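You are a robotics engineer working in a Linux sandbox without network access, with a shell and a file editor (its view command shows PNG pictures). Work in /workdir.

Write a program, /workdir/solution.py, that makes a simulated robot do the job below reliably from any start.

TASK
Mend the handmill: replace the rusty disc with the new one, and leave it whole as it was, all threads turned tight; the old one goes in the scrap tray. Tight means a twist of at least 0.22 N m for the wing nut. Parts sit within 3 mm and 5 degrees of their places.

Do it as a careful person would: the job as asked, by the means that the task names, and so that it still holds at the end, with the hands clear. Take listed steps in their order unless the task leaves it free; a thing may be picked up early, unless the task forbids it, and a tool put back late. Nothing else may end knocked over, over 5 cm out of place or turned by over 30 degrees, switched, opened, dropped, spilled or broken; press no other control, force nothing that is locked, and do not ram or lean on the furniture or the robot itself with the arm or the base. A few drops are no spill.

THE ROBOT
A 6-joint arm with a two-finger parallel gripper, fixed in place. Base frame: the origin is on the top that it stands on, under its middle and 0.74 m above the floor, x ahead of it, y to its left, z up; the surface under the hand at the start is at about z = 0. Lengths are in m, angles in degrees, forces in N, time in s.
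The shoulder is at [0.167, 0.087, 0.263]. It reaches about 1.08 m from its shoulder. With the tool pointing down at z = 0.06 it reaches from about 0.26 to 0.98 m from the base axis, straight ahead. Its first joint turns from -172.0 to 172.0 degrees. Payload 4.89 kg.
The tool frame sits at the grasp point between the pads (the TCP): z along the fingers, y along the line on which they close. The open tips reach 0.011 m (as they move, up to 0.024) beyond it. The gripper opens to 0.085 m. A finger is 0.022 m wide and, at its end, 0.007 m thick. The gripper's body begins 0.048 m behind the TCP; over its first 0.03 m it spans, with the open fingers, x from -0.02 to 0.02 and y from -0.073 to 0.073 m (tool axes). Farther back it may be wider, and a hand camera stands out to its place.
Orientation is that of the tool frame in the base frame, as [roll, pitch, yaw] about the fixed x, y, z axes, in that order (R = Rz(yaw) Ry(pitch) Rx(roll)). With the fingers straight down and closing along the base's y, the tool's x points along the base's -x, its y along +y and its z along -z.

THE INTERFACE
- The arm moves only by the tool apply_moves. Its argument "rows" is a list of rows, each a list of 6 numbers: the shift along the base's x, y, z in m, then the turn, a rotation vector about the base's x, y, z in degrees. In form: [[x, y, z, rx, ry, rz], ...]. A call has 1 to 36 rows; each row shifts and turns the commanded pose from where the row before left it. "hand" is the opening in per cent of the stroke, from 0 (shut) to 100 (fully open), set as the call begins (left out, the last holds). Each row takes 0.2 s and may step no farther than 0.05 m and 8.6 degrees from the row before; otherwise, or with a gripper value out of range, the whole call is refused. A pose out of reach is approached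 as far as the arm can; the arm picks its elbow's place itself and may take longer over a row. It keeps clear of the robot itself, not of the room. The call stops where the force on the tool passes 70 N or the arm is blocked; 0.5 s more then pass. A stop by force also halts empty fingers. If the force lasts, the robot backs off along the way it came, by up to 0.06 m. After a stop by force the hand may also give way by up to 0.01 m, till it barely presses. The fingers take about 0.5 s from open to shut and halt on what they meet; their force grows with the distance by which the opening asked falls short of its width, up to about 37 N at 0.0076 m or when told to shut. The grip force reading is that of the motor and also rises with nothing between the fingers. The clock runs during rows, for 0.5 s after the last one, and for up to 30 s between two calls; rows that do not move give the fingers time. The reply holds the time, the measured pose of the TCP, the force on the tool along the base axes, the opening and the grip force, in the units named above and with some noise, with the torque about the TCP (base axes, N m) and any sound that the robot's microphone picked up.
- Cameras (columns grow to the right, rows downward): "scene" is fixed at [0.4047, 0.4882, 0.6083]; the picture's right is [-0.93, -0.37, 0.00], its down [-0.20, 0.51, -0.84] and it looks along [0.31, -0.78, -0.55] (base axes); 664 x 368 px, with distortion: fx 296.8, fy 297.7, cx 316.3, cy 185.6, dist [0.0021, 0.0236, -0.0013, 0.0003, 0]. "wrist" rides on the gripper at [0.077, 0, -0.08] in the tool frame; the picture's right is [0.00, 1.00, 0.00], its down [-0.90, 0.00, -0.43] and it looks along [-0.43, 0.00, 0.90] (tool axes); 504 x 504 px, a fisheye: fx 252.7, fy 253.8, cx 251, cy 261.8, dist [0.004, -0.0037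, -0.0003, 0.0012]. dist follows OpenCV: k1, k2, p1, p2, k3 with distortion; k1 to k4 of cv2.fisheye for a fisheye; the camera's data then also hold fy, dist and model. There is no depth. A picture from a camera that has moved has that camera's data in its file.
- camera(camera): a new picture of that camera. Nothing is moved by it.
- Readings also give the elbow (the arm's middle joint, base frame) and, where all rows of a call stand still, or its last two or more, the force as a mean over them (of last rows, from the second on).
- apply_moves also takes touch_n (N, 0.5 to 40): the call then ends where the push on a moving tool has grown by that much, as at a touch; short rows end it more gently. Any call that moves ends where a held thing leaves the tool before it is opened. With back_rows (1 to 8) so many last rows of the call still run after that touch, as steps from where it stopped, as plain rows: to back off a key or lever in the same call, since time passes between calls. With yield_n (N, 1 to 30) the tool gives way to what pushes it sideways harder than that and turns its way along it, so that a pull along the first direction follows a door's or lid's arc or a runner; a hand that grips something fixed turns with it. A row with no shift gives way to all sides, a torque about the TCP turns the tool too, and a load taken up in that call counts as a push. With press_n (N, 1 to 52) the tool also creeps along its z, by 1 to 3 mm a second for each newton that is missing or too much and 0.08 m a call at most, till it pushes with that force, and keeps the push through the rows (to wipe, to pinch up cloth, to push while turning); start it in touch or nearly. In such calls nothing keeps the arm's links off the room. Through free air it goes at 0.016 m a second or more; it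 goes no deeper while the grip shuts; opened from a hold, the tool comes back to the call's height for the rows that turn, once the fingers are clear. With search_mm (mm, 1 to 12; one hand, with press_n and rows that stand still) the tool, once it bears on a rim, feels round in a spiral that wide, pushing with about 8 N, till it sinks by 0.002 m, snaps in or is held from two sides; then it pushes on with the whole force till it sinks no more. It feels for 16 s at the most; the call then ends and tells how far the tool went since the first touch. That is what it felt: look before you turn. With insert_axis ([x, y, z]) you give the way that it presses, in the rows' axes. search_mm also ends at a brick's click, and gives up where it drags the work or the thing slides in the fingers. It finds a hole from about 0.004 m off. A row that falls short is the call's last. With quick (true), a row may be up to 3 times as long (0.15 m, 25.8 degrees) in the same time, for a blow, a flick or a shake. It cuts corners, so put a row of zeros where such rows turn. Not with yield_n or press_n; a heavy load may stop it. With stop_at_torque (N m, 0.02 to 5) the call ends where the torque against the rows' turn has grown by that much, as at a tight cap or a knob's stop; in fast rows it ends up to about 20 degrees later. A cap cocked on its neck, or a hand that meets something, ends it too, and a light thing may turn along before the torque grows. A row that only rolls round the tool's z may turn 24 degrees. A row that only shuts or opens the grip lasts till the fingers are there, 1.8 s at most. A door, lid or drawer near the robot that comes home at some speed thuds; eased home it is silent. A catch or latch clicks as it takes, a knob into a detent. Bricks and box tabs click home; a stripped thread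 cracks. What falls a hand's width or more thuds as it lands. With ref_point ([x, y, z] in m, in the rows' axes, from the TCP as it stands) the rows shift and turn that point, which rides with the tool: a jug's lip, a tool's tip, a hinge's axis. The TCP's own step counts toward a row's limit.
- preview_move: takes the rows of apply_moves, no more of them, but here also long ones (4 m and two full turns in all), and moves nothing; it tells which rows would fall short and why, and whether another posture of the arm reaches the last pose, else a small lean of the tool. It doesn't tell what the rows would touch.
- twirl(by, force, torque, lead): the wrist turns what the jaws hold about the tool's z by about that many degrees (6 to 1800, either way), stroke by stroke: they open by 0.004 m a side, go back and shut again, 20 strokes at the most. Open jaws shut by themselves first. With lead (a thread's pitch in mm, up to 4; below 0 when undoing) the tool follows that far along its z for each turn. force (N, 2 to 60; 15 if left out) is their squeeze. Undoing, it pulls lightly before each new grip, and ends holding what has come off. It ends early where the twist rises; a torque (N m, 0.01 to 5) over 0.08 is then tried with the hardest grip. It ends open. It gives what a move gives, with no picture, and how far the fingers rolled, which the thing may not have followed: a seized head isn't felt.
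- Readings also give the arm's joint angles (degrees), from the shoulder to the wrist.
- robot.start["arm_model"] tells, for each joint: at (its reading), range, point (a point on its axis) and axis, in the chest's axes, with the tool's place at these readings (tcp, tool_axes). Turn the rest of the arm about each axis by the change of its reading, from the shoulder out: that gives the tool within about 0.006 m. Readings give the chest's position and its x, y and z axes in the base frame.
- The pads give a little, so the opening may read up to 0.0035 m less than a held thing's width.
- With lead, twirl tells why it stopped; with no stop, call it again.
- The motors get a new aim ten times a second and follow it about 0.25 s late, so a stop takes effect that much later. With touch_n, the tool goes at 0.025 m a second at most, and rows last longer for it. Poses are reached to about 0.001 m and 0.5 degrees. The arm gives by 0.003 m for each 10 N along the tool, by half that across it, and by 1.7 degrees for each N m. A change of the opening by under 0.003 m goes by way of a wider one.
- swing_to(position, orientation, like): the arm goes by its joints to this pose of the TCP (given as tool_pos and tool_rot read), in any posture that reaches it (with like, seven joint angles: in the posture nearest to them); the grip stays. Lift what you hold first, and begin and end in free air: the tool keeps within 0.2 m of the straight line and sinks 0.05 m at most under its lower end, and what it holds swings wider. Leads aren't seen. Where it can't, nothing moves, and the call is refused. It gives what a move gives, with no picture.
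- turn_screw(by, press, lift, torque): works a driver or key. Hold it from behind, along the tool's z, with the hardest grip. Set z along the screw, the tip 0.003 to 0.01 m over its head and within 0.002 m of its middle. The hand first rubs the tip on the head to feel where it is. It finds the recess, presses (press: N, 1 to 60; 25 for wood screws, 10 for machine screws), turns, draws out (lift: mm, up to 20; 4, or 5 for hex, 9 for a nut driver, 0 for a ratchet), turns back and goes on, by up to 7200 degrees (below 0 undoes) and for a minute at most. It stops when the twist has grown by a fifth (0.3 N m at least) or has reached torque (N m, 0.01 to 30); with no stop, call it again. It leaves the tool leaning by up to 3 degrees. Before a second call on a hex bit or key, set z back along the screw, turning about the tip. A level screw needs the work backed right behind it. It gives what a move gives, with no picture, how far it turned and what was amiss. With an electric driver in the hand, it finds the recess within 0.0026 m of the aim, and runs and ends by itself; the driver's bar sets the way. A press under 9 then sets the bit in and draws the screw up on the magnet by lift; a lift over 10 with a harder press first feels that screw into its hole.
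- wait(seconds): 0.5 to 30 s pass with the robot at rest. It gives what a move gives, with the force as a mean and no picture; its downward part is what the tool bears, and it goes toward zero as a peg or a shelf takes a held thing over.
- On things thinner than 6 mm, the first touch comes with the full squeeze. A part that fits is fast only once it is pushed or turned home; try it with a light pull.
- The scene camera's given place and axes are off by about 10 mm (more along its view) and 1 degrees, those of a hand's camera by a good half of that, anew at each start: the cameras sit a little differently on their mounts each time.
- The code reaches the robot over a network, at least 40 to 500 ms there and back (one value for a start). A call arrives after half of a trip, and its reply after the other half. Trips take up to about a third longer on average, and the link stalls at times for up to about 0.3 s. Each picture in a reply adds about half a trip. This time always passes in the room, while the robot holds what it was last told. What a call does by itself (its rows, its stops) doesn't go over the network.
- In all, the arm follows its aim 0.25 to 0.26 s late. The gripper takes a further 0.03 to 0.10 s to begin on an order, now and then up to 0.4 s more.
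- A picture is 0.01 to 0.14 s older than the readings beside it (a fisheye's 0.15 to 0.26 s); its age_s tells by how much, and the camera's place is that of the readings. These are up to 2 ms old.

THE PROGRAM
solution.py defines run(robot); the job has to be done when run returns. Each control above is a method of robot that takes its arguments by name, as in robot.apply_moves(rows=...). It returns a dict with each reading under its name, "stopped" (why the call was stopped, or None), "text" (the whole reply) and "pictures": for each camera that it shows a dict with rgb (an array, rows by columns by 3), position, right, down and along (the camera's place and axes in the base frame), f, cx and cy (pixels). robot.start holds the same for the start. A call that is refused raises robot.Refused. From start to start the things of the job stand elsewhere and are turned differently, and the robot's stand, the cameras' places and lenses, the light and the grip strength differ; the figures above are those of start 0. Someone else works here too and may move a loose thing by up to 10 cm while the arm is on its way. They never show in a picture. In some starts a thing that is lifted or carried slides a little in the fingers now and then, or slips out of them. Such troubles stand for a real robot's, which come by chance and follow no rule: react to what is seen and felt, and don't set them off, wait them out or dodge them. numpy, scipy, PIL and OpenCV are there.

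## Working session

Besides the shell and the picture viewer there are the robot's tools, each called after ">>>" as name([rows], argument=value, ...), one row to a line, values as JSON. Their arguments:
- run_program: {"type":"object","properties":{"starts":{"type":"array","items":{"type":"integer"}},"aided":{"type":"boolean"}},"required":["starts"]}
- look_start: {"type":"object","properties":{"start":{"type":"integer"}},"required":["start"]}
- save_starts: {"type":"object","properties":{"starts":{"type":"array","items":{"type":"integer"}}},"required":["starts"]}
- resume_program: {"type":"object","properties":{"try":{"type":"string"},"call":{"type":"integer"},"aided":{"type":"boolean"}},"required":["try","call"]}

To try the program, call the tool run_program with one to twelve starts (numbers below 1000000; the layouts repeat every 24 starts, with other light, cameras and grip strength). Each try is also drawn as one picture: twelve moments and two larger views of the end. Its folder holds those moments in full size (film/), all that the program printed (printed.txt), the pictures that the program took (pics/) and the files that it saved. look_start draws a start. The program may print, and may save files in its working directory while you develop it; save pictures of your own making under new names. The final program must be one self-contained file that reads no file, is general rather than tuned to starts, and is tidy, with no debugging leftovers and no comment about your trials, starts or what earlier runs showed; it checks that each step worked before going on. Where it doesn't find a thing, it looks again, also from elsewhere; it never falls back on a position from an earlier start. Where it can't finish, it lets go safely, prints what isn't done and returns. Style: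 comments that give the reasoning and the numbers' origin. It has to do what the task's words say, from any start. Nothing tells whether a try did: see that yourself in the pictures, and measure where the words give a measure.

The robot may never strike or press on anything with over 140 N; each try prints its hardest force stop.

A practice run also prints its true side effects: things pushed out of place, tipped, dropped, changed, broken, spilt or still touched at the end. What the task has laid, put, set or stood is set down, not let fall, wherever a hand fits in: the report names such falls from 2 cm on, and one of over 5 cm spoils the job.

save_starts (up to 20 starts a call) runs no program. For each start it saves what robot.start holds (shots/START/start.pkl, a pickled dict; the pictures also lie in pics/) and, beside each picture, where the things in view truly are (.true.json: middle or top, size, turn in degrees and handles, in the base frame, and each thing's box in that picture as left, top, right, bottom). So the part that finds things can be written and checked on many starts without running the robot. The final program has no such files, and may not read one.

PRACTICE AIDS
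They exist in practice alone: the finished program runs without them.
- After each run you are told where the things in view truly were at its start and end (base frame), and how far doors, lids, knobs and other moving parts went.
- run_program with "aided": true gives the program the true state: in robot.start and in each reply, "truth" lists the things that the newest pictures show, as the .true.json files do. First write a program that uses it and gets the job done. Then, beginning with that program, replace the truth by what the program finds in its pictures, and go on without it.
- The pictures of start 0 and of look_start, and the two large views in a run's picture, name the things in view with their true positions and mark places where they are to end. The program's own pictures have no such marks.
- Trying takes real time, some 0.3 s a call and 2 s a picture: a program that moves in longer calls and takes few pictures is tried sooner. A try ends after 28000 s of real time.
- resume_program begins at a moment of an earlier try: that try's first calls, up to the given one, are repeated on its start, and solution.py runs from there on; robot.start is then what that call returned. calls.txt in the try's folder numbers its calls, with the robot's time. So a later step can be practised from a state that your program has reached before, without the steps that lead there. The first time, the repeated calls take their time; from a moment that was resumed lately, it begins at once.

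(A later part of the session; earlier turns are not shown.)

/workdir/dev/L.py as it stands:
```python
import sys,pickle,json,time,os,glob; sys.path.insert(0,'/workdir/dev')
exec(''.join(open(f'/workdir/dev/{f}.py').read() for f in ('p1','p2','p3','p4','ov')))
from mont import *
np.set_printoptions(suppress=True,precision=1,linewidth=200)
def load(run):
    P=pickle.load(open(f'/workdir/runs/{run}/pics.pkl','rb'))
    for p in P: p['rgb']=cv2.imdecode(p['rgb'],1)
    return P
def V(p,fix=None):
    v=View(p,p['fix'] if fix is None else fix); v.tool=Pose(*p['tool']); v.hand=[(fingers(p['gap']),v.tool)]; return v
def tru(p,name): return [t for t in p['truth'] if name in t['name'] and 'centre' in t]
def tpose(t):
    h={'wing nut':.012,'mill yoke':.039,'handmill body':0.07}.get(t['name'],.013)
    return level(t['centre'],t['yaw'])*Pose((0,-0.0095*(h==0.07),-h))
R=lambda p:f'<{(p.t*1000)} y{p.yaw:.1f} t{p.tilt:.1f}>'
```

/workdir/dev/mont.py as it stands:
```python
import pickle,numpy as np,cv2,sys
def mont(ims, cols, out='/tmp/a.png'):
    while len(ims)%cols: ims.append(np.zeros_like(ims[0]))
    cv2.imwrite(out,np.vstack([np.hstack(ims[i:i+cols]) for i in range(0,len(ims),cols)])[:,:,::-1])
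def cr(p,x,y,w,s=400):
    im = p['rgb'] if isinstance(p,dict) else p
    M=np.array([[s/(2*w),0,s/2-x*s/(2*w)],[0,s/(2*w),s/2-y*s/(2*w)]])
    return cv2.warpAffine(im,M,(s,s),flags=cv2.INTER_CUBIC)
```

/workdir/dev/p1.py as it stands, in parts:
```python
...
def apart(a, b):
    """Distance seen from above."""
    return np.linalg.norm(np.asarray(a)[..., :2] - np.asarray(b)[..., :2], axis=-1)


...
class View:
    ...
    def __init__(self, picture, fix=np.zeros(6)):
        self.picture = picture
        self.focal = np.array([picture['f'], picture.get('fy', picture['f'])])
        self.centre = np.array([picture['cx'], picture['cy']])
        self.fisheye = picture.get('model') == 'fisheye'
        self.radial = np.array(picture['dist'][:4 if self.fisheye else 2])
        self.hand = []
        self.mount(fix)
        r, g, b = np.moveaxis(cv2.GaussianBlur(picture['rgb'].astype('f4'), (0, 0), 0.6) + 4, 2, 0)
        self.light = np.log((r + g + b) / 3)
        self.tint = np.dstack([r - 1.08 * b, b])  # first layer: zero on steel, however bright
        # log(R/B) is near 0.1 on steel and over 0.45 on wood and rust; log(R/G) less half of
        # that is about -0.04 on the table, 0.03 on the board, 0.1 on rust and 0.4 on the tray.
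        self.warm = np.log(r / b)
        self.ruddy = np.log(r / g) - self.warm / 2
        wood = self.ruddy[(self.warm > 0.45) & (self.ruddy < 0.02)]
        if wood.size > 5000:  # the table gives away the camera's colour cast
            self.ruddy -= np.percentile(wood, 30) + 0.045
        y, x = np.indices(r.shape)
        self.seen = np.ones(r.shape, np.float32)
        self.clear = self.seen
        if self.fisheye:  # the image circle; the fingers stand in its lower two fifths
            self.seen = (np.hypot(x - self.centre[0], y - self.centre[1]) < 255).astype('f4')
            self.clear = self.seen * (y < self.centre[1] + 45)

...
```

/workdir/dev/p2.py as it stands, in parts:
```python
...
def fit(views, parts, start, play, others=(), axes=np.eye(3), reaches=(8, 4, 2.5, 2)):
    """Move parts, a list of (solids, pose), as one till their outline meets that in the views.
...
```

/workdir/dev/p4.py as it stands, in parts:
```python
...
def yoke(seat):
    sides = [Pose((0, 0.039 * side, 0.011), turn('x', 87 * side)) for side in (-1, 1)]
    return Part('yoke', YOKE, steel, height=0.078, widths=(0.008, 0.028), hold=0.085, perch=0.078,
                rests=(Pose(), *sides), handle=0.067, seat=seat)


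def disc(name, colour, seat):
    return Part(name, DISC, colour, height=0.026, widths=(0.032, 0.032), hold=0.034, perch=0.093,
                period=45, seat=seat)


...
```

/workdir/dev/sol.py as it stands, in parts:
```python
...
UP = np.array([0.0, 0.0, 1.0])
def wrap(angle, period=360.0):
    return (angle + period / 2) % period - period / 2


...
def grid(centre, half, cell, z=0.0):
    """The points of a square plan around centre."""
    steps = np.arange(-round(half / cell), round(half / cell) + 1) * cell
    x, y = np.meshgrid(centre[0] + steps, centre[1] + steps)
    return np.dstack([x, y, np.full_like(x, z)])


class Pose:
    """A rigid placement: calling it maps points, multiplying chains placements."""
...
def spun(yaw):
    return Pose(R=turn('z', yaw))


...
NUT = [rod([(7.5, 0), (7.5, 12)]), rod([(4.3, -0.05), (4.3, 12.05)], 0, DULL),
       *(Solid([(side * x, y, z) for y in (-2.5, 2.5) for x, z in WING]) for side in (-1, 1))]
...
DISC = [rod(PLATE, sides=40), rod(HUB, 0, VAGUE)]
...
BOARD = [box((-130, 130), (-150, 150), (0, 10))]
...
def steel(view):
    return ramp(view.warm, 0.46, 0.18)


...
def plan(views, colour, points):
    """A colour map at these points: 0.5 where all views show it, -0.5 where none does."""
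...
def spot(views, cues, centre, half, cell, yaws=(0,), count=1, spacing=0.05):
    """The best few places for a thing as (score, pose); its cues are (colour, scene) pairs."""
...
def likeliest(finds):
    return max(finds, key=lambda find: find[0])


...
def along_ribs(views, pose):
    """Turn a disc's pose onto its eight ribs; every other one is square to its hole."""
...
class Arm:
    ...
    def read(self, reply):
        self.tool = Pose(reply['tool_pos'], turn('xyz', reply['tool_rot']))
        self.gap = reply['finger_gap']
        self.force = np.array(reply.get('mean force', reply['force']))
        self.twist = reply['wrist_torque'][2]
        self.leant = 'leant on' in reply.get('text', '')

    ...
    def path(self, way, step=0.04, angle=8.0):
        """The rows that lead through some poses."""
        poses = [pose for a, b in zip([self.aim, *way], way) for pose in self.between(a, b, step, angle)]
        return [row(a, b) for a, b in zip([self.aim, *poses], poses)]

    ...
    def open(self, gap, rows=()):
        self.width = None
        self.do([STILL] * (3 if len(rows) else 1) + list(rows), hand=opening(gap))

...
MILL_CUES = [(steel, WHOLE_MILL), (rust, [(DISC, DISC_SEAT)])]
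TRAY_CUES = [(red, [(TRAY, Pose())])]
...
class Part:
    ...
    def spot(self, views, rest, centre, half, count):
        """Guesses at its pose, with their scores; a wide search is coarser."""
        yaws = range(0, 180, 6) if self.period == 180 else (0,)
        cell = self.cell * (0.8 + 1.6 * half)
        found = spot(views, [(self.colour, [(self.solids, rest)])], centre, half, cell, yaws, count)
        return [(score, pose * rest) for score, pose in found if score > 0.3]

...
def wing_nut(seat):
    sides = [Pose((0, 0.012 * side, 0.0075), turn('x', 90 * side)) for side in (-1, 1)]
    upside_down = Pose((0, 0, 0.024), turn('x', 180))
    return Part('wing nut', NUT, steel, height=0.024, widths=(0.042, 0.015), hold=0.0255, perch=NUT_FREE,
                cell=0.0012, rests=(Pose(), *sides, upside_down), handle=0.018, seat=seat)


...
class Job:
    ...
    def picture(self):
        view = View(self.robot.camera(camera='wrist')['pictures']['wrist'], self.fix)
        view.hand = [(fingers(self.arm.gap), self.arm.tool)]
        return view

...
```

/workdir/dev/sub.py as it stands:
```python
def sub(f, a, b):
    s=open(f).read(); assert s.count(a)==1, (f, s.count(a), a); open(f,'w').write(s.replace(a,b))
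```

View /tmp/a.png

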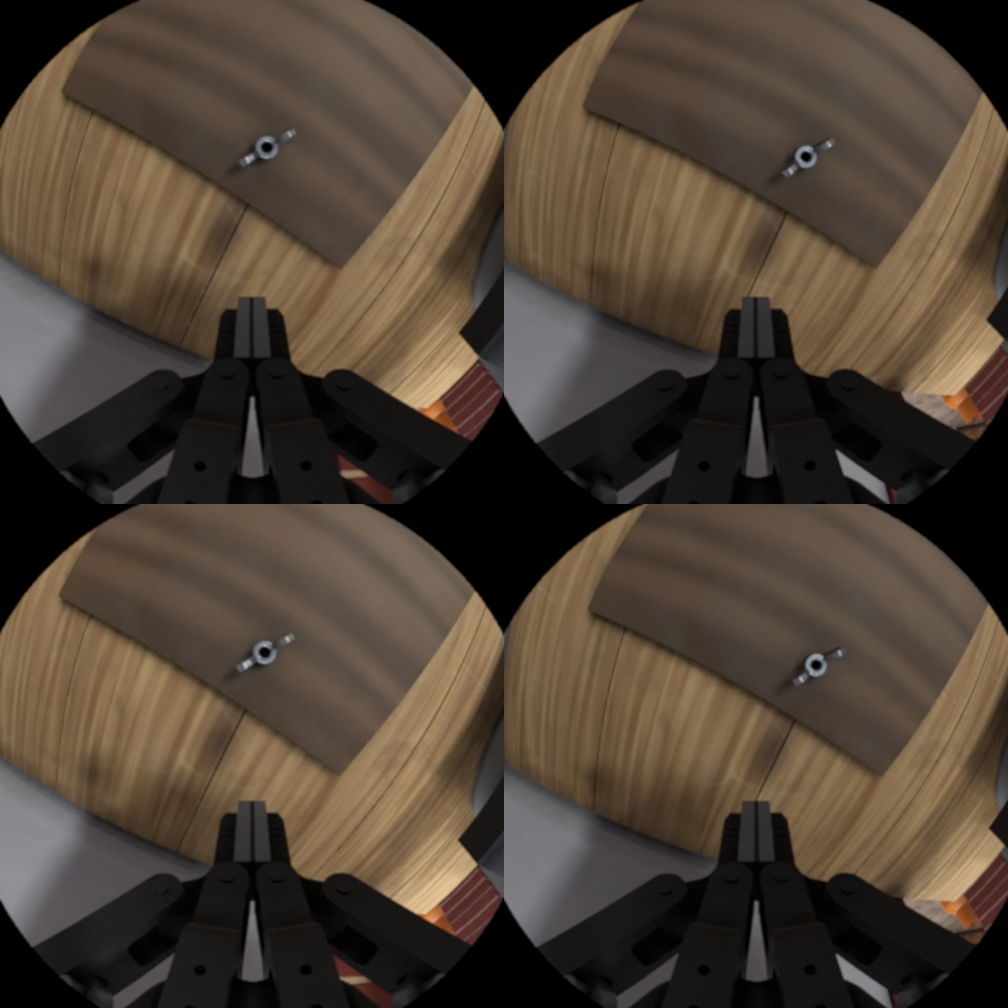

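```bash
cd /workdir/dev; cat > /tmp/a.py <<'E'
exec(open('L.py').read())
P=load('040_start1070')
vs=[V(P[i]) for i in (56,57)]
nut=wing_nut(None)
for rest in nut.rests:
    print([(round(s,2),R(p)) for s,p in spot(vs,[(steel,[(NUT,rest)])],np.array([.375,.092,.005]),.13,.0012*(0.8+1.6*.13),range(0,180,6),2)])
t=tpose(tru(P[56],'wing nut')[0]); print(R(t))
print(fit(vs,[(NUT,Pose())],t,(4,4,6,2,2,6),[])[0])
g=lambda m:np.dstack([np.clip(m*255,0,255).astype('u1')]*3)
v=vs[0]
mont([v.picture['rgb'],g(steel(v)),g((v.warm+.3)/1.2),g(v.tint[...,0]/60+.3)],2)
print(v.warm[140:160:2,230:300:4].round(2).astype(str))
E
python3 /tmp/a.py; cat p2.py
```

```text
[(0.22, '<[324.2 208.1   5. ] y168.0 t0.0>'), (0.22, '<[377.4  89.6   5. ] y60.0 t0.0>')]
[(0.24, '<[327.8 213.    5. ] y24.0 t0.0>'), (0.2, '<[296.4 124.7   5. ] y24.0 t0.0>')]
[(0.24, '<[320.6 213.    5. ] y162.0 t0.0>'), (0.19, '<[417.3 115.    5. ] y174.0 t0.0>')]
[(0.24, '<[332.7 196.    5. ] y72.0 t0.0>'), (0.22, '<[378.6  90.8   5. ] y60.0 t0.0>')]
<[379.  90.  10.] y60.0 t0.0>
0.795144157814871
[['0.31' '0.31' '0.29' '0.29' '0.27' '0.28' '0.26' '-0.05' '-0.1' '-0.1' '-0.11' '-0.05' '-0.02' '0.02' '0.13' '0.23' '0.27' '0.28']
 ['0.31' '0.3' '0.29' '0.29' '0.27' '0.28' '0.2' '-0.1' '-0.11' '-0.13' '-0.11' '-0.08' '0.0' '0.14' '0.24' '0.27' '0.27' '0.28']
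 ['0.28' '0.28' '0.28' '0.29' '0.29' '0.28' '0.12' '-0.11' '-0.12' '-0.16' '-0.17' '-0.09' '0.04' '0.24' '0.28' '0.29' '0.29' '0.29']
 ['0.25' '0.27' '0.29' '0.27' '0.28' '0.29' '0.08' '-0.11' '-0.1' '0.16' '-0.16' '-0.09' '0.04' '0.27' '0.29' '0.31' '0.3' '0.29']
 ['0.24' '0.27' '0.28' '0.26' '0.28' '0.31' '0.06' '-0.11' '-0.08' '0.12' '-0.17' '-0.1' '0.05' '0.29' '0.31' '0.32' '0.3' '0.29']
 ['0.25' '0.25' '0.27' '0.27' '0.28' '0.31' '0.03' '-0.11' '-0.09' '-0.02' '-0.11' '-0.11' '0.07' '0.28' '0.3' '0.3' '0.32' '0.29']
 ['0.26' '0.26' '0.26' '0.26' '0.28' '0.19' '0.0' '-0.11' '-0.1' '-0.09' '-0.11' '-0.1' '0.14' '0.29' '0.32' '0.32' '0.32' '0.3']
 ['0.27' '0.26' '0.25' '0.23' '0.19' '0.04' '-0.01' '-0.11' '-0.13' '-0.12' '-0.12' '-0.07' '0.22' '0.29' '0.31' '0.33' '0.33' '0.31']
 ['0.26' '0.27' '0.24' '0.19' '0.01' '0.0' '0.01' '-0.07' '-0.14' '-0.14' '-0.11' '0.03' '0.27' '0.3' '0.31' '0.33' '0.33' '0.33']
 ['0.25' '0.26' '0.22' '0.09' '-0.03' '-0.01' '0.05' '0.09' '-0.11' '-0.1' '-0.01' '0.21' '0.28' '0.31' '0.31' '0.33' '0.33' '0.33']]


def outline(view, scene, own):
    """Points on the borders where the first items of a scene show steel, and the way out of it."""
    corners = view.project(np.vstack([pose(s.corners) for solids, pose in scene[:own] for s in solids]))
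    low, high = np.maximum(corners.min(0) - 8, 0), np.minimum(corners.max(0) + 8, view.seen.shape[::-1])
    if (high - low).min() < 8:
        return np.zeros((0, 3)), np.zeros((0, 2))
    step = max(0.5, np.sqrt(np.prod(high - low)) / 220)
    px = np.dstack(np.meshgrid(np.arange(low[0], high[0], step), np.arange(low[1], high[1], step)))
    depth, owner, look = trace(view.eye, view.rays(px), scene)
    mine = ((look == BRIGHT) & (owner < own)).astype(np.float32)
    vague = (look == VAGUE) | ((look == BRIGHT) & (owner >= own)) | (sample(view.seen, px) < 1)
    vague = ndimage.maximum_filter(vague, 2 * int(2.5 / step) + 1)
    gy, gx = np.gradient(cv2.GaussianBlur(mine, (0, 0), 1.5))
    edge = (mine > ndimage.binary_erosion(mine, border_value=1)) & ~vague & (np.hypot(gx, gy) > 0.15)
    out = -np.c_[gx[edge], gy[edge]]
    out /= np.linalg.norm(out, axis=1, keepdims=True)
    border = px[edge] + out * step / 2 * np.abs(out).max(1, keepdims=True)
    return view.eye + view.rays(border) * depth[edge][:, None], out


def edges(view, px, out, reach):
    """How many pixels along out the picture turns from steel to wood, and whether it does."""
    s = np.arange(-reach - 2, reach + 2.01, 0.5)
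    tint, blue = np.moveaxis(sample(view.tint, px[:, None] + s[None, :, None] * out[:, None]), 2, 0)
    rise, s = tint[:, 4:] - tint[:, :-4], s[3:-3]
    a, b, c = rise[:, :-2], rise[:, 1:-1], rise[:, 2:]
    peaks = (b >= a) & (b > c) & (b > 0.11 * blue[:, 6:])
    best = (peaks * b * np.exp(-0.5 * (s / reach) ** 2)).argmax(1)
    a, b, c, found = (m[np.arange(len(px)), best] for m in (a, b, c, peaks))
    return s[best] + 0.5 * np.clip(0.5 * (a - c) / np.minimum(a - 2 * b + c, -1e-6), -1, 1), found


def fit(views, parts, start, play, others=(), axes=np.eye(3), reaches=(8, 4, 2.5, 2)):
    """Move parts, a list of (solids, pose), as one till their outline meets that in the views.

    play is how far they may be from start: mm along and degrees about the given axes.
    others hide them or stand behind them. Returns the share of outline that fits, and the pose.
    """
    play = np.array(play) * np.repeat([0.001, np.pi / 180], 3)

    def moved(x):
        step = x[:6] * play
        return Pose(start.t + axes @ step[:3], Rot.from_rotvec(axes @ step[3:]).as_matrix() @ start.R)

    def across(x):  # the last unknown is the tenths of a pixel by which blur swells the steel
        pose = moved(x)
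        return np.concatenate([(v.project(pose(p)) * out).sum(1) for v, p, out in marks]) + 0.1 * x[6]

    x = np.zeros(7)
    for reach in reaches:
        pose, marks = moved(x), []
        for view in views:
            scene = [(solids, pose * place) for solids, place in parts] + list(others) + view.hand
            points, out = outline(view, scene, len(parts))
            if len(points):
                marks.append((view, pose.inv()(points), out))
        if not marks:
            return 0.0, pose
        for width in (reach, max(2, reach / 2)):
            found = [edges(v, v.project(moved(x)(p)), out, width) for v, p, out in marks]
            offset, ok = map(np.concatenate, zip(*found))
            aim = across(x) - 0.1 * x[6] + offset
            for _ in range(4):  # Gauss-Newton; some ten neighbouring points tell as much as one
                miss = across(x) - aim
                slope = np.column_stack([(across(x + d * 1e-3) - aim - miss) * 1e3 for d in np.eye(7)])
                weighted = slope.T * (0.1 * ok / (1 + (4 * miss / width) ** 2))
                x = x - np.linalg.solve(weighted @ slope + np.eye(7), weighted @ miss + x)
    return float(np.mean(ok & (abs(across(x) - aim) < 1.2))), moved(x)


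def along_ribs(views, pose):
    """Turn a disc's pose onto its eight ribs; every other one is square to its hole."""
    angle, r = np.meshgrid(np.radians(np.arange(0, 360, 0.5)), np.arange(23, 40))
    points = pose(np.dstack([r * np.cos(angle), r * np.sin(angle), 12.5 - 0.155 * r]) / 1000)
    lines = 0
    for view in views:
        light = sample(view.light, view.project(points))
        lines = lines + abs(light - ndimage.median_filter(light, (1, 41), mode='wrap')).mean(0)
    lines = ndimage.gaussian_filter1d(lines.reshape(8, -1).sum(0), 4, mode='wrap')
    return pose * spun(wrap(lines.argmax() / 2, 45))


def grain_matches(views, centre, reach):
    """Pixels at which two views show the same grain of the table, away from the mill at centre."""
    cell, half = 0.0012, 12
    points, margin = grid(centre, 0.36, cell), half + reach
    usable = np.pad(apart(points, centre)[margin:-margin, margin:-margin] > 0.16, margin)
    maps = []
    for view in views:
        px = view.project(points)
        light = sample(view.light, px)
        grain = cv2.GaussianBlur(light, (0, 0), 0.6) - cv2.GaussianBlur(light, (0, 0), 4)
        shown = ndimage.minimum_filter(sample(view.clear, px), 2 * half + 1) > 0.99
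        maps.append((np.clip(grain, -0.06, 0.06), shown & usable))
    matches = []
    for i, j in itertools.combinations(range(len(views)), 2):
        (first, first_shown), (second, second_shown) = maps[i], maps[j]
        corners = cv2.goodFeaturesToTrack(first, 250, 0.01, 14, blockSize=15,
                                          mask=(first_shown & second_shown).astype(np.uint8))
        pairs = []
        for x, y in () if corners is None else corners[:, 0].astype(int):
            scores = cv2.matchTemplate(second[y - margin:y + margin + 1, x - margin:x + margin + 1],
                                       first[y - half:y + half + 1, x - half:x + half + 1],
                                       cv2.TM_CCOEFF_NORMED)
            _, top, _, (u, v) = cv2.minMaxLoc(scores)
            if top < 0.7 or not (0 < u < 2 * reach and 0 < v < 2 * reach):
                continue
            n = scores[v - 1:v + 2, u - 1:u + 2]
            skew = (n[0, 2] + n[2, 0] - n[2, 2] - n[0, 0]) / 4
            bend = [[2 * top - n[1, 2] - n[1, 0], skew], [skew, 2 * top - n[2, 1] - n[0, 1]]]
            if np.linalg.eigvalsh(bend)[0] > 0.02:  # a peak, not a ridge along the grain
                peak = np.linalg.solve(bend, [n[1, 2] - n[1, 0], n[2, 1] - n[0, 1]]) / 2 + (u, v)
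                pairs.append((points[y, x], points[y, x] + np.r_[(peak - reach) * cell, 0]))
        if pairs:
            here, there = np.swapaxes(pairs, 0, 1)
            matches.append((views[i], views[i].project(here), views[j], views[j].project(there)))
    return matches


def calibrate(views, centre):
    """Find how the wrist camera really sits, by making the table agree between the views.

    Returns the correction for View.mount and the number of matches that bear it out.
    """
    def misses(fix):
        for view in views:
            view.mount(fix)
        return np.vstack([b.project(a.on_table(here)) - there for a, here, b, there in matches]).ravel()

    fix = np.zeros(6)
    for reach, scales in ((24, (3, 1, 0.4)), (4, (0.3,))):
        matches = grain_matches(views, centre, reach)
        if not matches:
            return fix, 0
        for scale in scales:
            fix = least_squares(misses, fix, loss='cauchy', f_scale=scale, x_scale=0.01).x
        agree = np.sum(np.linalg.norm(misses(fix).reshape(-1, 2), axis=1) < 0.8)
    return fix, int(agree)


# In the tool's frame: the gripper's body, the camera and, whichever way it is turned, the wrist.
PALM = [box((-23, 23), (-76, 76), (-130, -45)), box((-42, 112), (-40, 40), (-130, -58)),
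        rod([(45, -130), (110, -200), (110, -300)], sides=8)]


def fingers(gap):
    """The room that the fingers take in the tool's frame, with a little to spare."""
    inner, tip = gap * 500 - 0.5, fingertips(gap) * 1000 + 1
    pad = (-12, 12), np.array([inner, inner + 11]), (-25, tip)
    link = (-16, 16), np.array([inner + 4, inner + 24]), (-50, tip - 24)
    return [box(xs, side * ys, zs, VAGUE) for xs, ys, zs in (pad, link) for side in (-1, 1)]


def fingertips(gap):
    """How far the fingers reach beyond the tool point: 24 mm shut, 22 half open, 11 open."""
    return 0.024 - 0.013 * (max(gap, 0) / 0.085) ** 2.7
```

View /tmp/a.png

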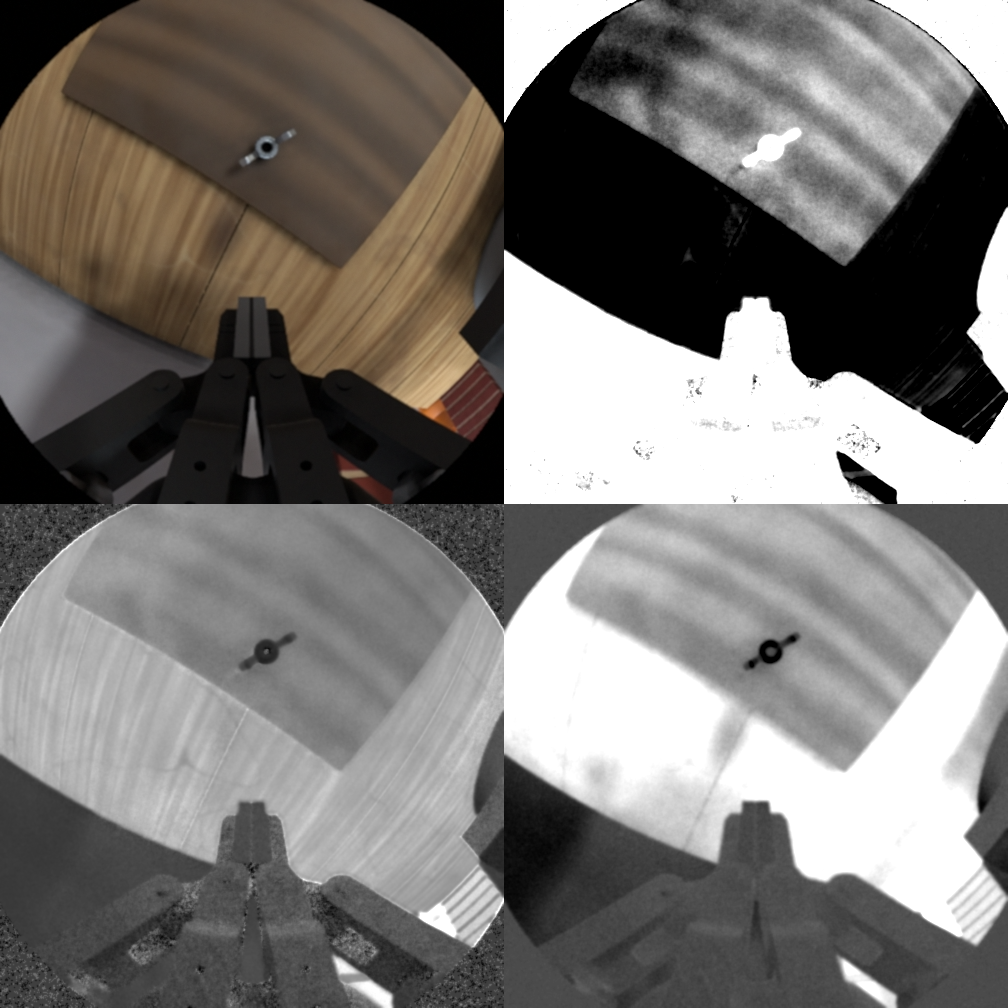

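```bash
cd /workdir/dev; nproc; ls ../runs/*/pics.pkl | wc -l; ls ../runs/*/pics.pkl | sed 's/.*runs.//;s/_start.*//' | uniq -c | tr '\n' ' '; cat > /tmp/a.py <<'E'
exec(open('L.py').read())
from multiprocessing import Pool
def one(f):
    run=f.split('/')[-2]
    try: P=load(run)
    except Exception as e: return None
    if len(P)<20 or 'fix' not in P[0]: return None
    out=[]
    for p in P:
        v=V(p)
        wood=v.warm[(v.warm>0.3)&(v.clear>0)&(v.ruddy<-0.02)]
        rgb=p['rgb'].astype(float)
        # fingers
        m=np.zeros((504,504),bool); m[380:480,150:350]=True
        l=rgb.mean(2); m&=(l<70)&(l>8)
        fw=np.log(rgb[m][:,0].sum()/rgb[m][:,2].sum()) if m.sum()>500 else np.nan
        out.append((np.median(wood) if wood.size>5000 else np.nan,fw))
    out=np.array(out)
    return run,np.nanpercentile(out[:,0],[10,50,90]),np.nanpercentile(out[:,1],[10,50,90])
fs=sorted(glob.glob('/workdir/runs/*/pics.pkl'))
fs=[f for f in fs if int(f.split('/')[-2][:3])>=26]
with Pool(os.cpu_count()) as p:
    for r in p.imap(one,fs):
        if r: print(r[0],' '.join(f'{x:.2f}' for x in r[1]),'|',' '.join(f'{x:.2f}' for x in r[2]))
E
OMP_NUM_THREADS=1 python3 /tmp/a.py
```

```text
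2
123
      1 003       1 004       1 005       1 008       1 009       1 010       8 011       4 013       4 016       3 021      12 022      12 023      12 024      12 025      12 026       1 027       1 028       1 029       1 030       1 031       1 032       1 033       1 034      12 035      12 036       6 040 026_start120 0.58 0.60 0.63 | 0.22 0.31 0.47
026_start121 0.65 0.67 0.68 | 0.34 0.42 0.56
026_start122 0.66 0.67 0.69 | 0.35 0.45 0.52
026_start123 0.57 0.59 0.60 | 0.19 0.29 0.41
026_start125 0.64 0.65 0.66 | 0.28 0.35 0.46
026_start128 0.59 0.62 0.64 | 0.22 0.37 0.43
026_start130 0.65 0.67 0.69 | 0.29 0.37 0.45
026_start131 0.57 0.59 0.60 | 0.34 0.39 0.50
026_start134 0.61 0.63 0.64 | 0.25 0.36 0.48
026_start135 0.60 0.63 0.65 | 0.29 0.38 0.46
026_start138 0.67 0.69 0.71 | 0.30 0.43 0.59
026_start141 0.61 0.63 0.64 | 0.26 0.34 0.51
028_start130 0.65 0.67 0.68 | 0.41 0.51 0.59
029_start131 0.59 0.61 0.63 | 0.33 0.44 0.66
030_start135 0.62 0.64 0.65 | 0.20 0.30 0.37
032_start130 0.62 0.65 0.69 | 0.25 0.32 0.39
035_start1008 0.61 0.63 0.65 | 0.25 0.38 0.47
035_start1009 0.62 0.64 0.66 | 0.28 0.40 0.50
035_start1010 0.59 0.60 0.63 | 0.24 0.37 0.47
035_start1011 0.57 0.58 0.59 | 0.17 0.29 0.39
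035_start1012 0.65 0.67 0.68 | 0.33 0.43 0.49
035_start1013 0.70 0.72 0.73 | 0.38 0.44 0.55
035_start1014 0.71 0.72 0.73 | 0.34 0.40 0.66
035_start1015 0.59 0.60 0.61 | 0.26 0.38 0.49
035_start1016 0.60 0.61 0.63 | 0.21 0.39 0.52
035_start1017 0.55 0.57 0.58 | 0.18 0.38 0.56
035_start1018 0.58 0.61 0.63 | 0.21 0.38 0.48
035_start1019 0.65 0.67 0.68 | 0.31 0.46 0.57
036_start1014 0.71 0.72 0.74 | 0.33 0.41 0.59
036_start1020 0.60 0.61 0.63 | 0.23 0.35 0.48
036_start1021 0.63 0.65 0.66 | 0.31 0.41 0.54
036_start1022 0.65 0.65 0.67 | 0.29 0.38 0.51
036_start1023 0.58 0.59 0.63 | 0.22 0.33 0.43
036_start1025 0.63 0.64 0.66 | 0.23 0.34 0.49
036_start1026 0.61 0.63 0.64 | 0.17 0.31 0.42
036_start1027 0.63 0.64 0.66 | 0.24 0.34 0.48
036_start1028 0.61 0.64 0.65 | 0.22 0.32 0.47
036_start1032 0.56 0.60 0.61 | 0.21 0.28 0.45
036_start1037 0.60 0.61 0.63 | 0.26 0.31 0.42
036_start1038 0.56 0.57 0.59 | 0.10 0.14 0.19
040_start1056 0.61 0.62 0.65 | 0.25 0.36 0.46
040_start1058 0.57 0.58 0.60 | 0.21 0.39 0.51
040_start1062 0.63 0.64 0.66 | 0.23 0.28 0.41
040_start1064 0.62 0.64 0.65 | 0.23 0.31 0.48
040_start1067 0.60 0.62 0.63 | 0.23 0.33 0.42
040_start1070 0.51 0.52 0.53 | 0.05 0.16 0.38
```

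```bash
cd /workdir/dev; cp p1.py p1_old.py; cp p4.py p4_old.py; cat sub.py; cat > /tmp/e.py <<'E'
import sys; sys.path.insert(0,'/workdir/dev')
from sub import sub
sub('p1.py','''        wood = self.ruddy[(self.warm > 0.45) & (self.ruddy < 0.02)]
        if wood.size > 5000:  # the table gives away the camera's colour cast
            self.ruddy -= np.percentile(wood, 30) + 0.045
''','''        wood = (self.warm > 0.4) & (self.ruddy < 0.02)
        if wood.sum() > 5000:  # the table gives away the camera's colour cast
            self.ruddy -= np.percentile(self.ruddy[wood], 30) + 0.045
            self.warm -= np.clip(np.median(self.warm[wood]) - 0.63, -0.15, 0.1)
''')
E
python3 /tmp/e.py
cat > reg1.py <<'E'
exec(open('L.py').read())
from multiprocessing import Pool
old={}; exec(''.join(open(f'/workdir/dev/{f}.py').read() for f in ('p1_old',)),old)
def one(f):
    run=f.split('/')[-2]
    P=load(run); out=[]
    if len(P)<20 or 'fix' not in P[0]: return out
    i=0
    while i<len(P)-1:
        a,b=P[i],P[i+1]
        if a['tag'].endswith('locate.look_at') and b['tag']==a['tag'] and a['truth']:
            i+=2
            vs=[V(a),V(b)]; vo=[old['View'](p,p['fix']) for p in (a,b)]
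            mid=(vs[0].eye+vs[1].eye)/2
            for t in a['truth']:
                if 'centre' not in t or t['name'] not in ('wing nut','mill yoke','new disc','rusty disc') or t['centre'][2]>0.06 or t['tilt']>10: continue
                if apart(t['centre'],mid)>0.06: continue
                part={'wing nut':wing_nut(None),'mill yoke':yoke(None),'new disc':disc('n',steel,None),'rusty disc':disc('r',rust,None)}[t['name']]
                c=np.r_[t['centre'][:2],0.005]; yaws=range(0,180,6) if part.period==180 else (0,)
                r=[spot(v,[(part.colour,[(part.solids,Pose())])],c,0.012,part.cell,yaws)[0][0] for v in (vo,vs)]
                out.append((run,t['name'],t['centre'][2],*r))
        else: i+=1
    return out
fs=[f for f in sorted(glob.glob('/workdir/runs/*/pics.pkl')) if int(f.split('/')[-2][:3])>=24]
with Pool(2) as p: res=sum(p.map(one,fs),[])
pickle.dump(res,open('/tmp/reg1.pkl','wb'))
for n in ('wing nut','mill yoke','new disc','rusty disc'):
    r=[x for x in res if x[1]==n]; a=np.array([x[3:] for x in r])
    if not len(r): continue
    print(n,len(r),'old',[f'{x:.2f}' for x in np.percentile(a[:,0],[0,2,10,50])],'new',[f'{x:.2f}' for x in np.percentile(a[:,1],[0,2,10,50])])
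    for x in sorted(r,key=lambda x:min(x[3:]))[:8]: print('   ',x[0],x[2],f'{x[3]:.2f} {x[4]:.2f}')
E
OMP_NUM_THREADS=1 timeout 560 python3 reg1.py; python3 - <<'E'
import pickle
P=pickle.load(open('/workdir/runs/040_start1070/pics.pkl','rb')); print([p['tag'] for p in P[50:60]], {t['name'] for t in P[56]['truth']})
E
```

```text
def sub(f, a, b):
    s=open(f).read(); assert s.count(a)==1, (f, s.count(a), a); open(f,'w').write(s.replace(a,b))
['locate_mill.look_at.picture', 'locate.look_at.picture', 'locate.look_at.picture', 'fit_part.sits_well.picture', 'locate_mill.look_at.picture', 'locate_mill.look_at.picture', 'locate.look_at.picture', 'locate.look_at.picture', 'locate.look_round.picture', 'locate.look_round.picture'] {'mill parts board', 'rusty disc', 'mill yoke', 'new disc', 'handmill body', 'wing nut'}
```

```bash
cd /workdir/dev; sed -i "s/endswith('locate.look_at')/endswith('locate.look_at.picture')/" reg1.py; OMP_NUM_THREADS=1 timeout 570 python3 reg1.py
```

```text
wing nut 162 old ['0.22', '0.51', '0.57', '0.66'] new ['0.41', '0.52', '0.60', '0.68']
    040_start1070 0.022 0.22 0.51
    040_start1070 0.022 0.22 0.52
    025_start121 0.032 0.39 0.41
    025_start121 0.032 0.51 0.51
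    035_start1012 0.012 0.52 0.54
    036_start1032 0.022 0.52 0.65
    036_start1032 0.022 0.53 0.72
    024_start109 0.012 0.54 0.56
mill yoke 74 old ['0.46', '0.65', '0.77', '0.81'] new ['0.46', '0.74', '0.77', '0.82']
    026_start134 0.039 0.46 0.46
    036_start1038 0.049 0.63 0.81
    036_start1023 0.049 0.68 0.75
    036_start1023 0.049 0.68 0.77
    036_start1023 0.049 0.69 0.75
    024_start103 0.049 0.69 0.77
    024_start7 0.049 0.77 0.74
    026_start135 0.05 0.75 0.75
new disc 81 old ['0.39', '0.43', '0.68', '0.88'] new ['0.74', '0.75', '0.82', '0.90']
    040_start1070 0.023 0.39 0.77
    040_start1070 0.023 0.43 0.81
    040_start1070 0.023 0.43 0.81
    035_start1017 0.023 0.57 0.79
    024_start12 0.023 0.58 0.87
    025_start131 0.023 0.61 0.75
    025_start131 0.023 0.62 0.74
    025_start131 0.023 0.62 0.74
rusty disc 60 old ['0.93', '0.94', '0.94', '0.96'] new ['0.94', '0.94', '0.95', '0.95']
    040_start1070 0.017 0.93 0.95
    035_start1017 0.017 0.94 0.94
    025_start120 0.017 0.95 0.94
    035_start1011 0.017 0.94 0.94
    035_start1016 0.017 0.94 0.94
    024_start12 0.017 0.94 0.95
    024_start21 0.017 0.95 0.94
    040_start1062 0.017 0.95 0.94
```

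```bash
cd /workdir/dev; ls ../shots | wc -l; cat > reg2.py <<'E'
exec(open('L.py').read())
from multiprocessing import Pool
old={}; exec(open('/workdir/dev/p1_old.py').read(),old)
def one(d):
    s=pickle.load(open(d+'/start.pkl','rb'))
    T=[]
    for f in glob.glob(d+'/pics/*.true.json'):
        j=json.load(open(f)); T+= j['things'] if isinstance(j,dict) else j
    c=[t for t in T if 'body' in t['name'] and 'centre' in t]
    r=[]
    for VV in (old['View'],View):
        views=[VV(p) for p in s['pictures'].values()]
        score,pose=likeliest(spot([v],MILL_CUES,(0.35,0,0),0.6,0.006,range(0,360,10))[0] for v in views)
        r.append((score,apart(pose.t,c[0]['centre']) if c else np.nan))
    return d.split('/')[-1],r
ds=sorted(glob.glob('/workdir/shots/*'))
with Pool(2) as p:
    for n,r in p.imap(one,ds): print(n,' | '.join(f'{s:.2f} {e*1e3:4.0f}' for s,e in r),'  <<<' if r[1][0]>0.32 and not r[1][1]<0.06 else '')
E
OMP_NUM_THREADS=1 timeout 570 python3 reg2.py
```

```text
42
0 0.48    6 | 0.50   20 
1 0.47   12 | 0.46   20 
10 0.58   13 | 0.58   13 
11 0.55   25 | 0.55   25 
12 0.54   24 | 0.54   24 
13 0.57   15 | 0.57   15 
14 0.59   15 | 0.59   15 
15 0.45    6 | 0.45    6 
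17 0.58   13 | 0.59   13 
18 0.49   23 | 0.52   23 
19 0.54   13 | 0.55   13 
2 0.49   15 | 0.50   15 
20 0.65    6 | 0.65    6 
21 0.51   14 | 0.52   16 
22 0.52    8 | 0.53    8 
23 0.52   25 | 0.51   25 
24 0.50   20 | 0.50   20 
25 0.49   20 | 0.50   20 
26 0.54   18 | 0.54   18 
27 0.61   11 | 0.61   11 
28 0.55    9 | 0.60    9 
29 0.49   37 | 0.51   37 
3 0.55   11 | 0.57   11 
30 0.55    6 | 0.53    6 
31 0.52   13 | 0.52   13 
32 0.50    9 | 0.50    9 
33 0.60   19 | 0.60   19 
34 0.52   10 | 0.54   10 
35 0.47   15 | 0.47   15 
36 0.51   25 | 0.51   25 
37 0.52   13 | 0.54   13 
38 0.52   16 | 0.55   16 
39 0.54   12 | 0.53   12 
4 0.52   15 | 0.51   11 
41 0.57   15 | 0.57   15 
42 0.55    9 | 0.55    9 
43 0.53   13 | 0.52   13 
5 0.50   14 | 0.50   14 
6 0.51   26 | 0.52   26 
7 0.52    5 | 0.52    5 
8 0.49    4 | 0.50    4 
9 0.55   14 | 0.55   14 
```

```bash
cd /workdir/dev; cat > reg3.py <<'E'
exec(open('L.py').read())
from multiprocessing import Pool
old={}; exec(open('/workdir/dev/p1_old.py').read(),old)
def one(f):
    run=f.split('/')[-2]; P=load(run)
    S=[p for p in P[:20] if 'survey' in p['tag'] and 'find_mill' not in p['tag']]
    fix=P[len(P)//2]['fix']; T=S[0]['truth']
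    if not T: return run,None
    get=lambda n:[t for p in S for t in p['truth'] if n in t['name'] and 'centre' in t]
    mill=tpose(get('body')[0]); out=[]
    for VV in (old['View'],View):
        views=[VV(p,fix) for p in S]
        s1,tray=spot(views,TRAY_CUES,mill.t,0.6,0.005,range(0,180,10))[0]
        s2,new=spot(views,[(steel,[(DISC,Pose())])],mill.t+0.005*UP,0.6,0.004)[0]
        s3,board=spot(views,[(board_wood,[(BOARD,Pose())])],mill((-0.4,0,0)),0.3,0.006,range(0,180,4))[0]
        s4,m=spot([VV(p) for p in S[:4]],MILL_CUES,mill.t,0.15,0.004,range(0,360,6))[0]
        bare=(plan(views,table_wood,grid(mill.t,0.7,0.005))>0.1).sum()
        e=lambda p,n:apart(p.t,get(n)[0]['centre'])*1e3 if get(n) else -1
        out.append(f'tray {s1:.2f} {e(tray,"tray"):3.0f} new {s2:.2f} {e(new,"new disc"):3.0f} board {s3:.2f} {e(board,"board"):3.0f} mill {s4:.2f} {apart(m.t,mill.t)*1e3:3.0f} {wrap(m.yaw-mill.yaw):3.0f} bare {bare}')
    return run,out
fs=[f for f in sorted(glob.glob('/workdir/runs/*/pics.pkl')) if int(f.split('/')[-2][:3])>=35]
with Pool(2) as p:
    for run,o in p.imap(one,fs):
        if o: print(run,o[0],'\n             ',o[1],flush=True)
E
OMP_NUM_THREADS=1 timeout 570 python3 reg3.py
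```

```text
035_start1008 tray 0.82  -1 new 0.95   5 board 0.82   4 mill 0.38   4  -2 bare 20876 
              tray 0.82  -1 new 0.96   5 board 0.81   4 mill 0.38   4  -2 bare 20920
035_start1009 tray 0.89   6 new 0.93   6 board 0.78   8 mill 0.58   0  -2 bare 21350 
              tray 0.89   6 new 0.93   6 board 0.78   8 mill 0.59   0  -2 bare 21357
035_start1010 tray 0.89   7 new 0.92   2 board 0.85   5 mill 0.51   0  -3 bare 22853 
              tray 0.89   7 new 0.92   2 board 0.85   5 mill 0.51   0  -3 bare 22878
035_start1011 tray 0.89   7 new 0.91   7 board 0.71   7 mill 0.46   0   2 bare 21071 
              tray 0.89   7 new 0.94   7 board 0.71   7 mill 0.47   0   2 bare 21114
035_start1012 tray 0.90   4 new 0.93   5 board 0.77   4 mill 0.54   0   1 bare 22633 
              tray 0.90   4 new 0.92   5 board 0.77   4 mill 0.55   0   1 bare 22643
035_start1013 tray 0.87   8 new 0.92   4 board 0.86   4 mill 0.45   6   3 bare 20816 
              tray 0.87   8 new 0.88   4 board 0.86   4 mill 0.48   6   3 bare 20797
035_start1014 tray 0.91  -1 new 0.96   3 board 0.76  12 mill 0.50   0   1 bare 22173 
              tray 0.91  -1 new 0.94   3 board 0.76  12 mill 0.52   0   1 bare 22127
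035_start1015 tray 0.91   7 new 0.92   7 board 0.86   4 mill 0.46   0   3 bare 21871 
              tray 0.91   7 new 0.93   7 board 0.86   4 mill 0.46   0   3 bare 21890
035_start1016 tray 0.82  -1 new 0.92  10 board 0.81   5 mill 0.55   0   2 bare 21355 
              tray 0.82  -1 new 0.93  10 board 0.81   5 mill 0.55   0   2 bare 21384
035_start1017 tray 0.90   7 new 0.84   8 board 0.71  -1 mill 0.33   0   4 bare 20068 
              tray 0.90   7 new 0.90   8 board 0.72  -1 mill 0.33   0  -2 bare 20159
035_start1018 tray 0.89   5 new 0.90   6 board 0.82   6 mill 0.56   0   2 bare 22432 
              tray 0.89   5 new 0.91   6 board 0.82   6 mill 0.56   0   2 bare 22469
035_start1019 tray 0.91   5 new 0.95  11 board 0.49  -1 mill 0.54   0  -3 bare 22146 
              tray 0.91   5 new 0.95  11 board 0.49  -1 mill 0.55   0  -3 bare 22122
036_start1014 tray 0.91  -1 new 0.96   3 board 0.76  12 mill 0.50   0   1 bare 22223 
              tray 0.91  -1 new 0.94   3 board 0.75  12 mill 0.52   0   1 bare 22167
036_start1020 tray 0.90   8 new 0.94   7 board 0.78   7 mill 0.41   0   2 bare 22390 
              tray 0.90   8 new 0.95   7 board 0.78   7 mill 0.41   0   2 bare 22419
036_start1021 tray 0.91   5 new 0.95   3 board 0.78   1 mill 0.48   0  -2 bare 21923 
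              tray 0.91   5 new 0.96   3 board 0.78   1 mill 0.48   0  -2 bare 21927
036_start1022 tray 0.90   6 new 0.93  11 board 0.75   5 mill 0.52   0   4 bare 20861 
              tray 0.90   6 new 0.91  11 board 0.75   5 mill 0.52   0   4 bare 20868
036_start1023 tray 0.89   4 new 0.97   1 board 0.88   2 mill 0.55   0   3 bare 19877 
              tray 0.89   4 new 0.96   1 board 0.89   2 mill 0.54   0   3 bare 19950
036_start1025 tray 0.85   6 new 0.95   6 board 0.83   6 mill 0.43   0   3 bare 22394 
              tray 0.85   6 new 0.95   6 board 0.82   6 mill 0.43   0   3 bare 22428
036_start1026 tray 0.91   8 new 0.93   4 board 0.87   1 mill 0.62   0   0 bare 23915 
              tray 0.91   8 new 0.94   4 board 0.87   1 mill 0.62   0   0 bare 23929
036_start1027 tray 0.88   8 new 0.94   6 board 0.86   3 mill 0.50   0   2 bare 22138 
              tray 0.88   8 new 0.94   6 board 0.86   3 mill 0.50   0   2 bare 22142
036_start1028 tray 0.89  12 new 0.89   3 board 0.84   3 mill 0.52   4  -3 bare 21088 
              tray 0.89  12 new 0.90   3 board 0.84   3 mill 0.52   4  -3 bare 21099
036_start1032 tray 0.82  12 new 0.91   5 board 0.82   4 mill 0.37   4   4 bare 20932 
              tray 0.82  12 new 0.95   5 board 0.82   4 mill 0.37   4   4 bare 21033
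036_start1037 tray 0.87   8 new 0.84   9 board 0.86   9 mill 0.49   6   3 bare 20947 
              tray 0.87   8 new 0.88   9 board 0.87   9 mill 0.49   6   3 bare 21008
036_start1038 tray 0.91  -1 new 0.84   6 board 0.69  12 mill 0.44   9   1 bare 22275 
              tray 0.91  -1 new 0.93   6 board 0.75  12 mill 0.44   9   1 bare 22419
040_start1056 tray 0.83   7 new 0.93   9 board 0.80   4 mill 0.37   6   4 bare 21155 
              tray 0.83   7 new 0.94   9 board 0.80   4 mill 0.37   6   4 bare 21203
040_start1058 tray 0.89   9 new 0.91   3 board 0.84   5 mill 0.54   0  -3 bare 22782 
              tray 0.89   9 new 0.92   3 board 0.84   5 mill 0.54   0  -3 bare 22838
040_start1062 tray 0.91  -1 new 0.94   3 board 0.77  12 mill 0.41   4   1 bare 22266 
              tray 0.91  -1 new 0.94   3 board 0.77  12 mill 0.41   4   1 bare 22272
040_start1064 tray 0.85  -1 new 0.93   6 board 0.82   5 mill 0.53   0   2 bare 21955 
              tray 0.85  -1 new 0.93   6 board 0.82   5 mill 0.52   0   2 bare 22011
040_start1067 tray 0.90   5 new 0.93  11 board 0.52  -1 mill 0.34   6   3 bare 22297 
              tray 0.90   5 new 0.93  11 board 0.51  -1 mill 0.34   6   3 bare 22355
040_start1070 tray 0.91   6 new 0.71  11 board 0.76   5 mill 0.49   0  -2 bare 20504 
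              tray 0.90   6 new 0.90   8 board 0.78   5 mill 0.50   0  -2 bare 20731
```

```bash
cd /workdir/dev; cat > reg4.py <<'E'
exec(open('L.py').read())
from multiprocessing import Pool
def one(f):
    run=f.split('/')[-2]; P=load(run); out=[]
    for i,p in enumerate(P):
        if 'sits_well' in p['tag'] and 0.028<p['gap']<0.036 and p['truth']:
            t=tru(p,'new disc')
            if not t or apart(t[0]['centre'],p['tool'][0])>0.01 or t[0]['tilt']>3: continue
            v=V(p); tp=tpose(t[0])
            held=Pose(tp.t*UP+v.tool.t*(1,1,0),tp.R)
            share,pose=fit([v],[(DISC,Pose())],held,(2,0.5,4,0.5,4,0.3),[],v.tool.R,(8,4,2))
            q=along_ribs([v],pose*spun(7))
            out.append((run,i,wrap(q.yaw-tp.yaw,45),wrap(tp.yaw-v.tool.yaw,45),share))
    return out
fs=[f for f in sorted(glob.glob('/workdir/runs/*/pics.pkl')) if int(f.split('/')[-2][:3])>=24]
with Pool(2) as p: res=sum(p.map(one,fs),[])
for r in res: print(r[0],r[1],f'err {r[2]:.1f} true-in-hand {r[3]:.1f} share {r[4]:.2f}')
E
OMP_NUM_THREADS=1 timeout 570 python3 reg4.py
```

```text
024_start101 36 err 0.5 true-in-hand -2.0 share 0.58
024_start102 38 err -0.0 true-in-hand 0.4 share 0.59
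024_start103 34 err 2.0 true-in-hand -0.5 share 0.56
024_start104 34 err 0.5 true-in-hand -0.4 share 0.75
024_start105 34 err 1.0 true-in-hand -0.9 share 0.76
024_start106 34 err 2.0 true-in-hand -0.1 share 0.79
024_start107 38 err -0.0 true-in-hand -0.2 share 0.96
024_start109 34 err -1.0 true-in-hand 0.9 share 0.54
024_start12 36 err -1.0 true-in-hand 0.0 share 0.57
024_start21 34 err -1.0 true-in-hand 0.6 share 0.58
024_start6 36 err -0.5 true-in-hand 0.1 share 0.53
024_start7 34 err 1.0 true-in-hand -0.2 share 0.58
025_start121 38 err -1.0 true-in-hand 0.5 share 0.54
025_start122 42 err -0.5 true-in-hand -1.1 share 0.87
025_start128 52 err -0.0 true-in-hand -0.6 share 0.58
025_start131 57 err -1.0 true-in-hand 0.2 share 0.52
025_start135 51 err -0.5 true-in-hand -0.0 share 0.46
025_start141 63 err 0.0 true-in-hand 0.7 share 0.60
026_start120 46 err -2.5 true-in-hand -4.7 share 0.83
026_start121 34 err -2.5 true-in-hand 0.7 share 0.43
026_start122 46 err -1.0 true-in-hand -0.0 share 0.86
026_start123 46 err -0.0 true-in-hand 1.5 share 0.71
026_start128 48 err 1.0 true-in-hand 2.0 share 0.78
026_start134 50 err 0.5 true-in-hand -5.1 share 0.67
026_start135 51 err -1.5 true-in-hand -0.4 share 0.43
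026_start138 48 err 2.0 true-in-hand -4.0 share 0.64
026_start138 49 err 2.0 true-in-hand -4.0 share 0.73
026_start138 56 err 1.5 true-in-hand -0.5 share 0.70
026_start141 59 err -1.0 true-in-hand 0.4 share 0.57
035_start1008 38 err -1.5 true-in-hand -0.1 share 0.73
035_start1009 44 err -1.0 true-in-hand -4.9 share 0.62
035_start1010 34 err 0.0 true-in-hand -0.7 share 0.77
035_start1011 34 err -0.5 true-in-hand 0.1 share 0.77
035_start1012 34 err -1.5 true-in-hand 1.4 share 0.61
035_start1013 40 err -0.0 true-in-hand -0.1 share 0.78
035_start1015 34 err 0.5 true-in-hand 0.1 share 0.59
035_start1016 35 err -1.5 true-in-hand 0.5 share 0.68
035_start1017 38 err -0.0 true-in-hand -0.8 share 0.83
035_start1018 34 err 1.0 true-in-hand -0.3 share 0.81
035_start1019 34 err -0.0 true-in-hand 0.4 share 0.79
036_start1014 36 err 0.5 true-in-hand 0.2 share 0.33
036_start1020 34 err 0.5 true-in-hand 0.1 share 0.80
036_start1021 34 err 0.0 true-in-hand 0.5 share 0.73
036_start1022 34 err 0.0 true-in-hand 0.0 share 0.77
036_start1023 34 err -0.5 true-in-hand 0.3 share 0.52
036_start1025 35 err -1.0 true-in-hand 2.8 share 0.50
036_start1026 34 err 1.0 true-in-hand 0.3 share 0.68
036_start1027 34 err 1.0 true-in-hand -0.6 share 0.70
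036_start1028 34 err -1.5 true-in-hand 0.8 share 0.57
036_start1032 37 err 1.0 true-in-hand 0.1 share 0.88
036_start1037 38 err 1.0 true-in-hand -0.6 share 0.91
036_start1038 36 err -1.0 true-in-hand 0.7 share 0.52
040_start1056 36 err -1.5 true-in-hand -0.1 share 0.84
040_start1058 34 err -0.5 true-in-hand -0.6 share 0.82
040_start1062 36 err -0.5 true-in-hand 0.4 share 0.55
040_start1064 34 err -0.5 true-in-hand 0.2 share 0.65
040_start1067 34 err 0.0 true-in-hand 0.4 share 0.86
040_start1070 34 err 0.5 true-in-hand -5.3 share 0.74
040_start1070 40 err 1.0 true-in-hand -5.2 share 0.68
040_start1070 46 err 0.5 true-in-hand -0.2 share 0.76
```

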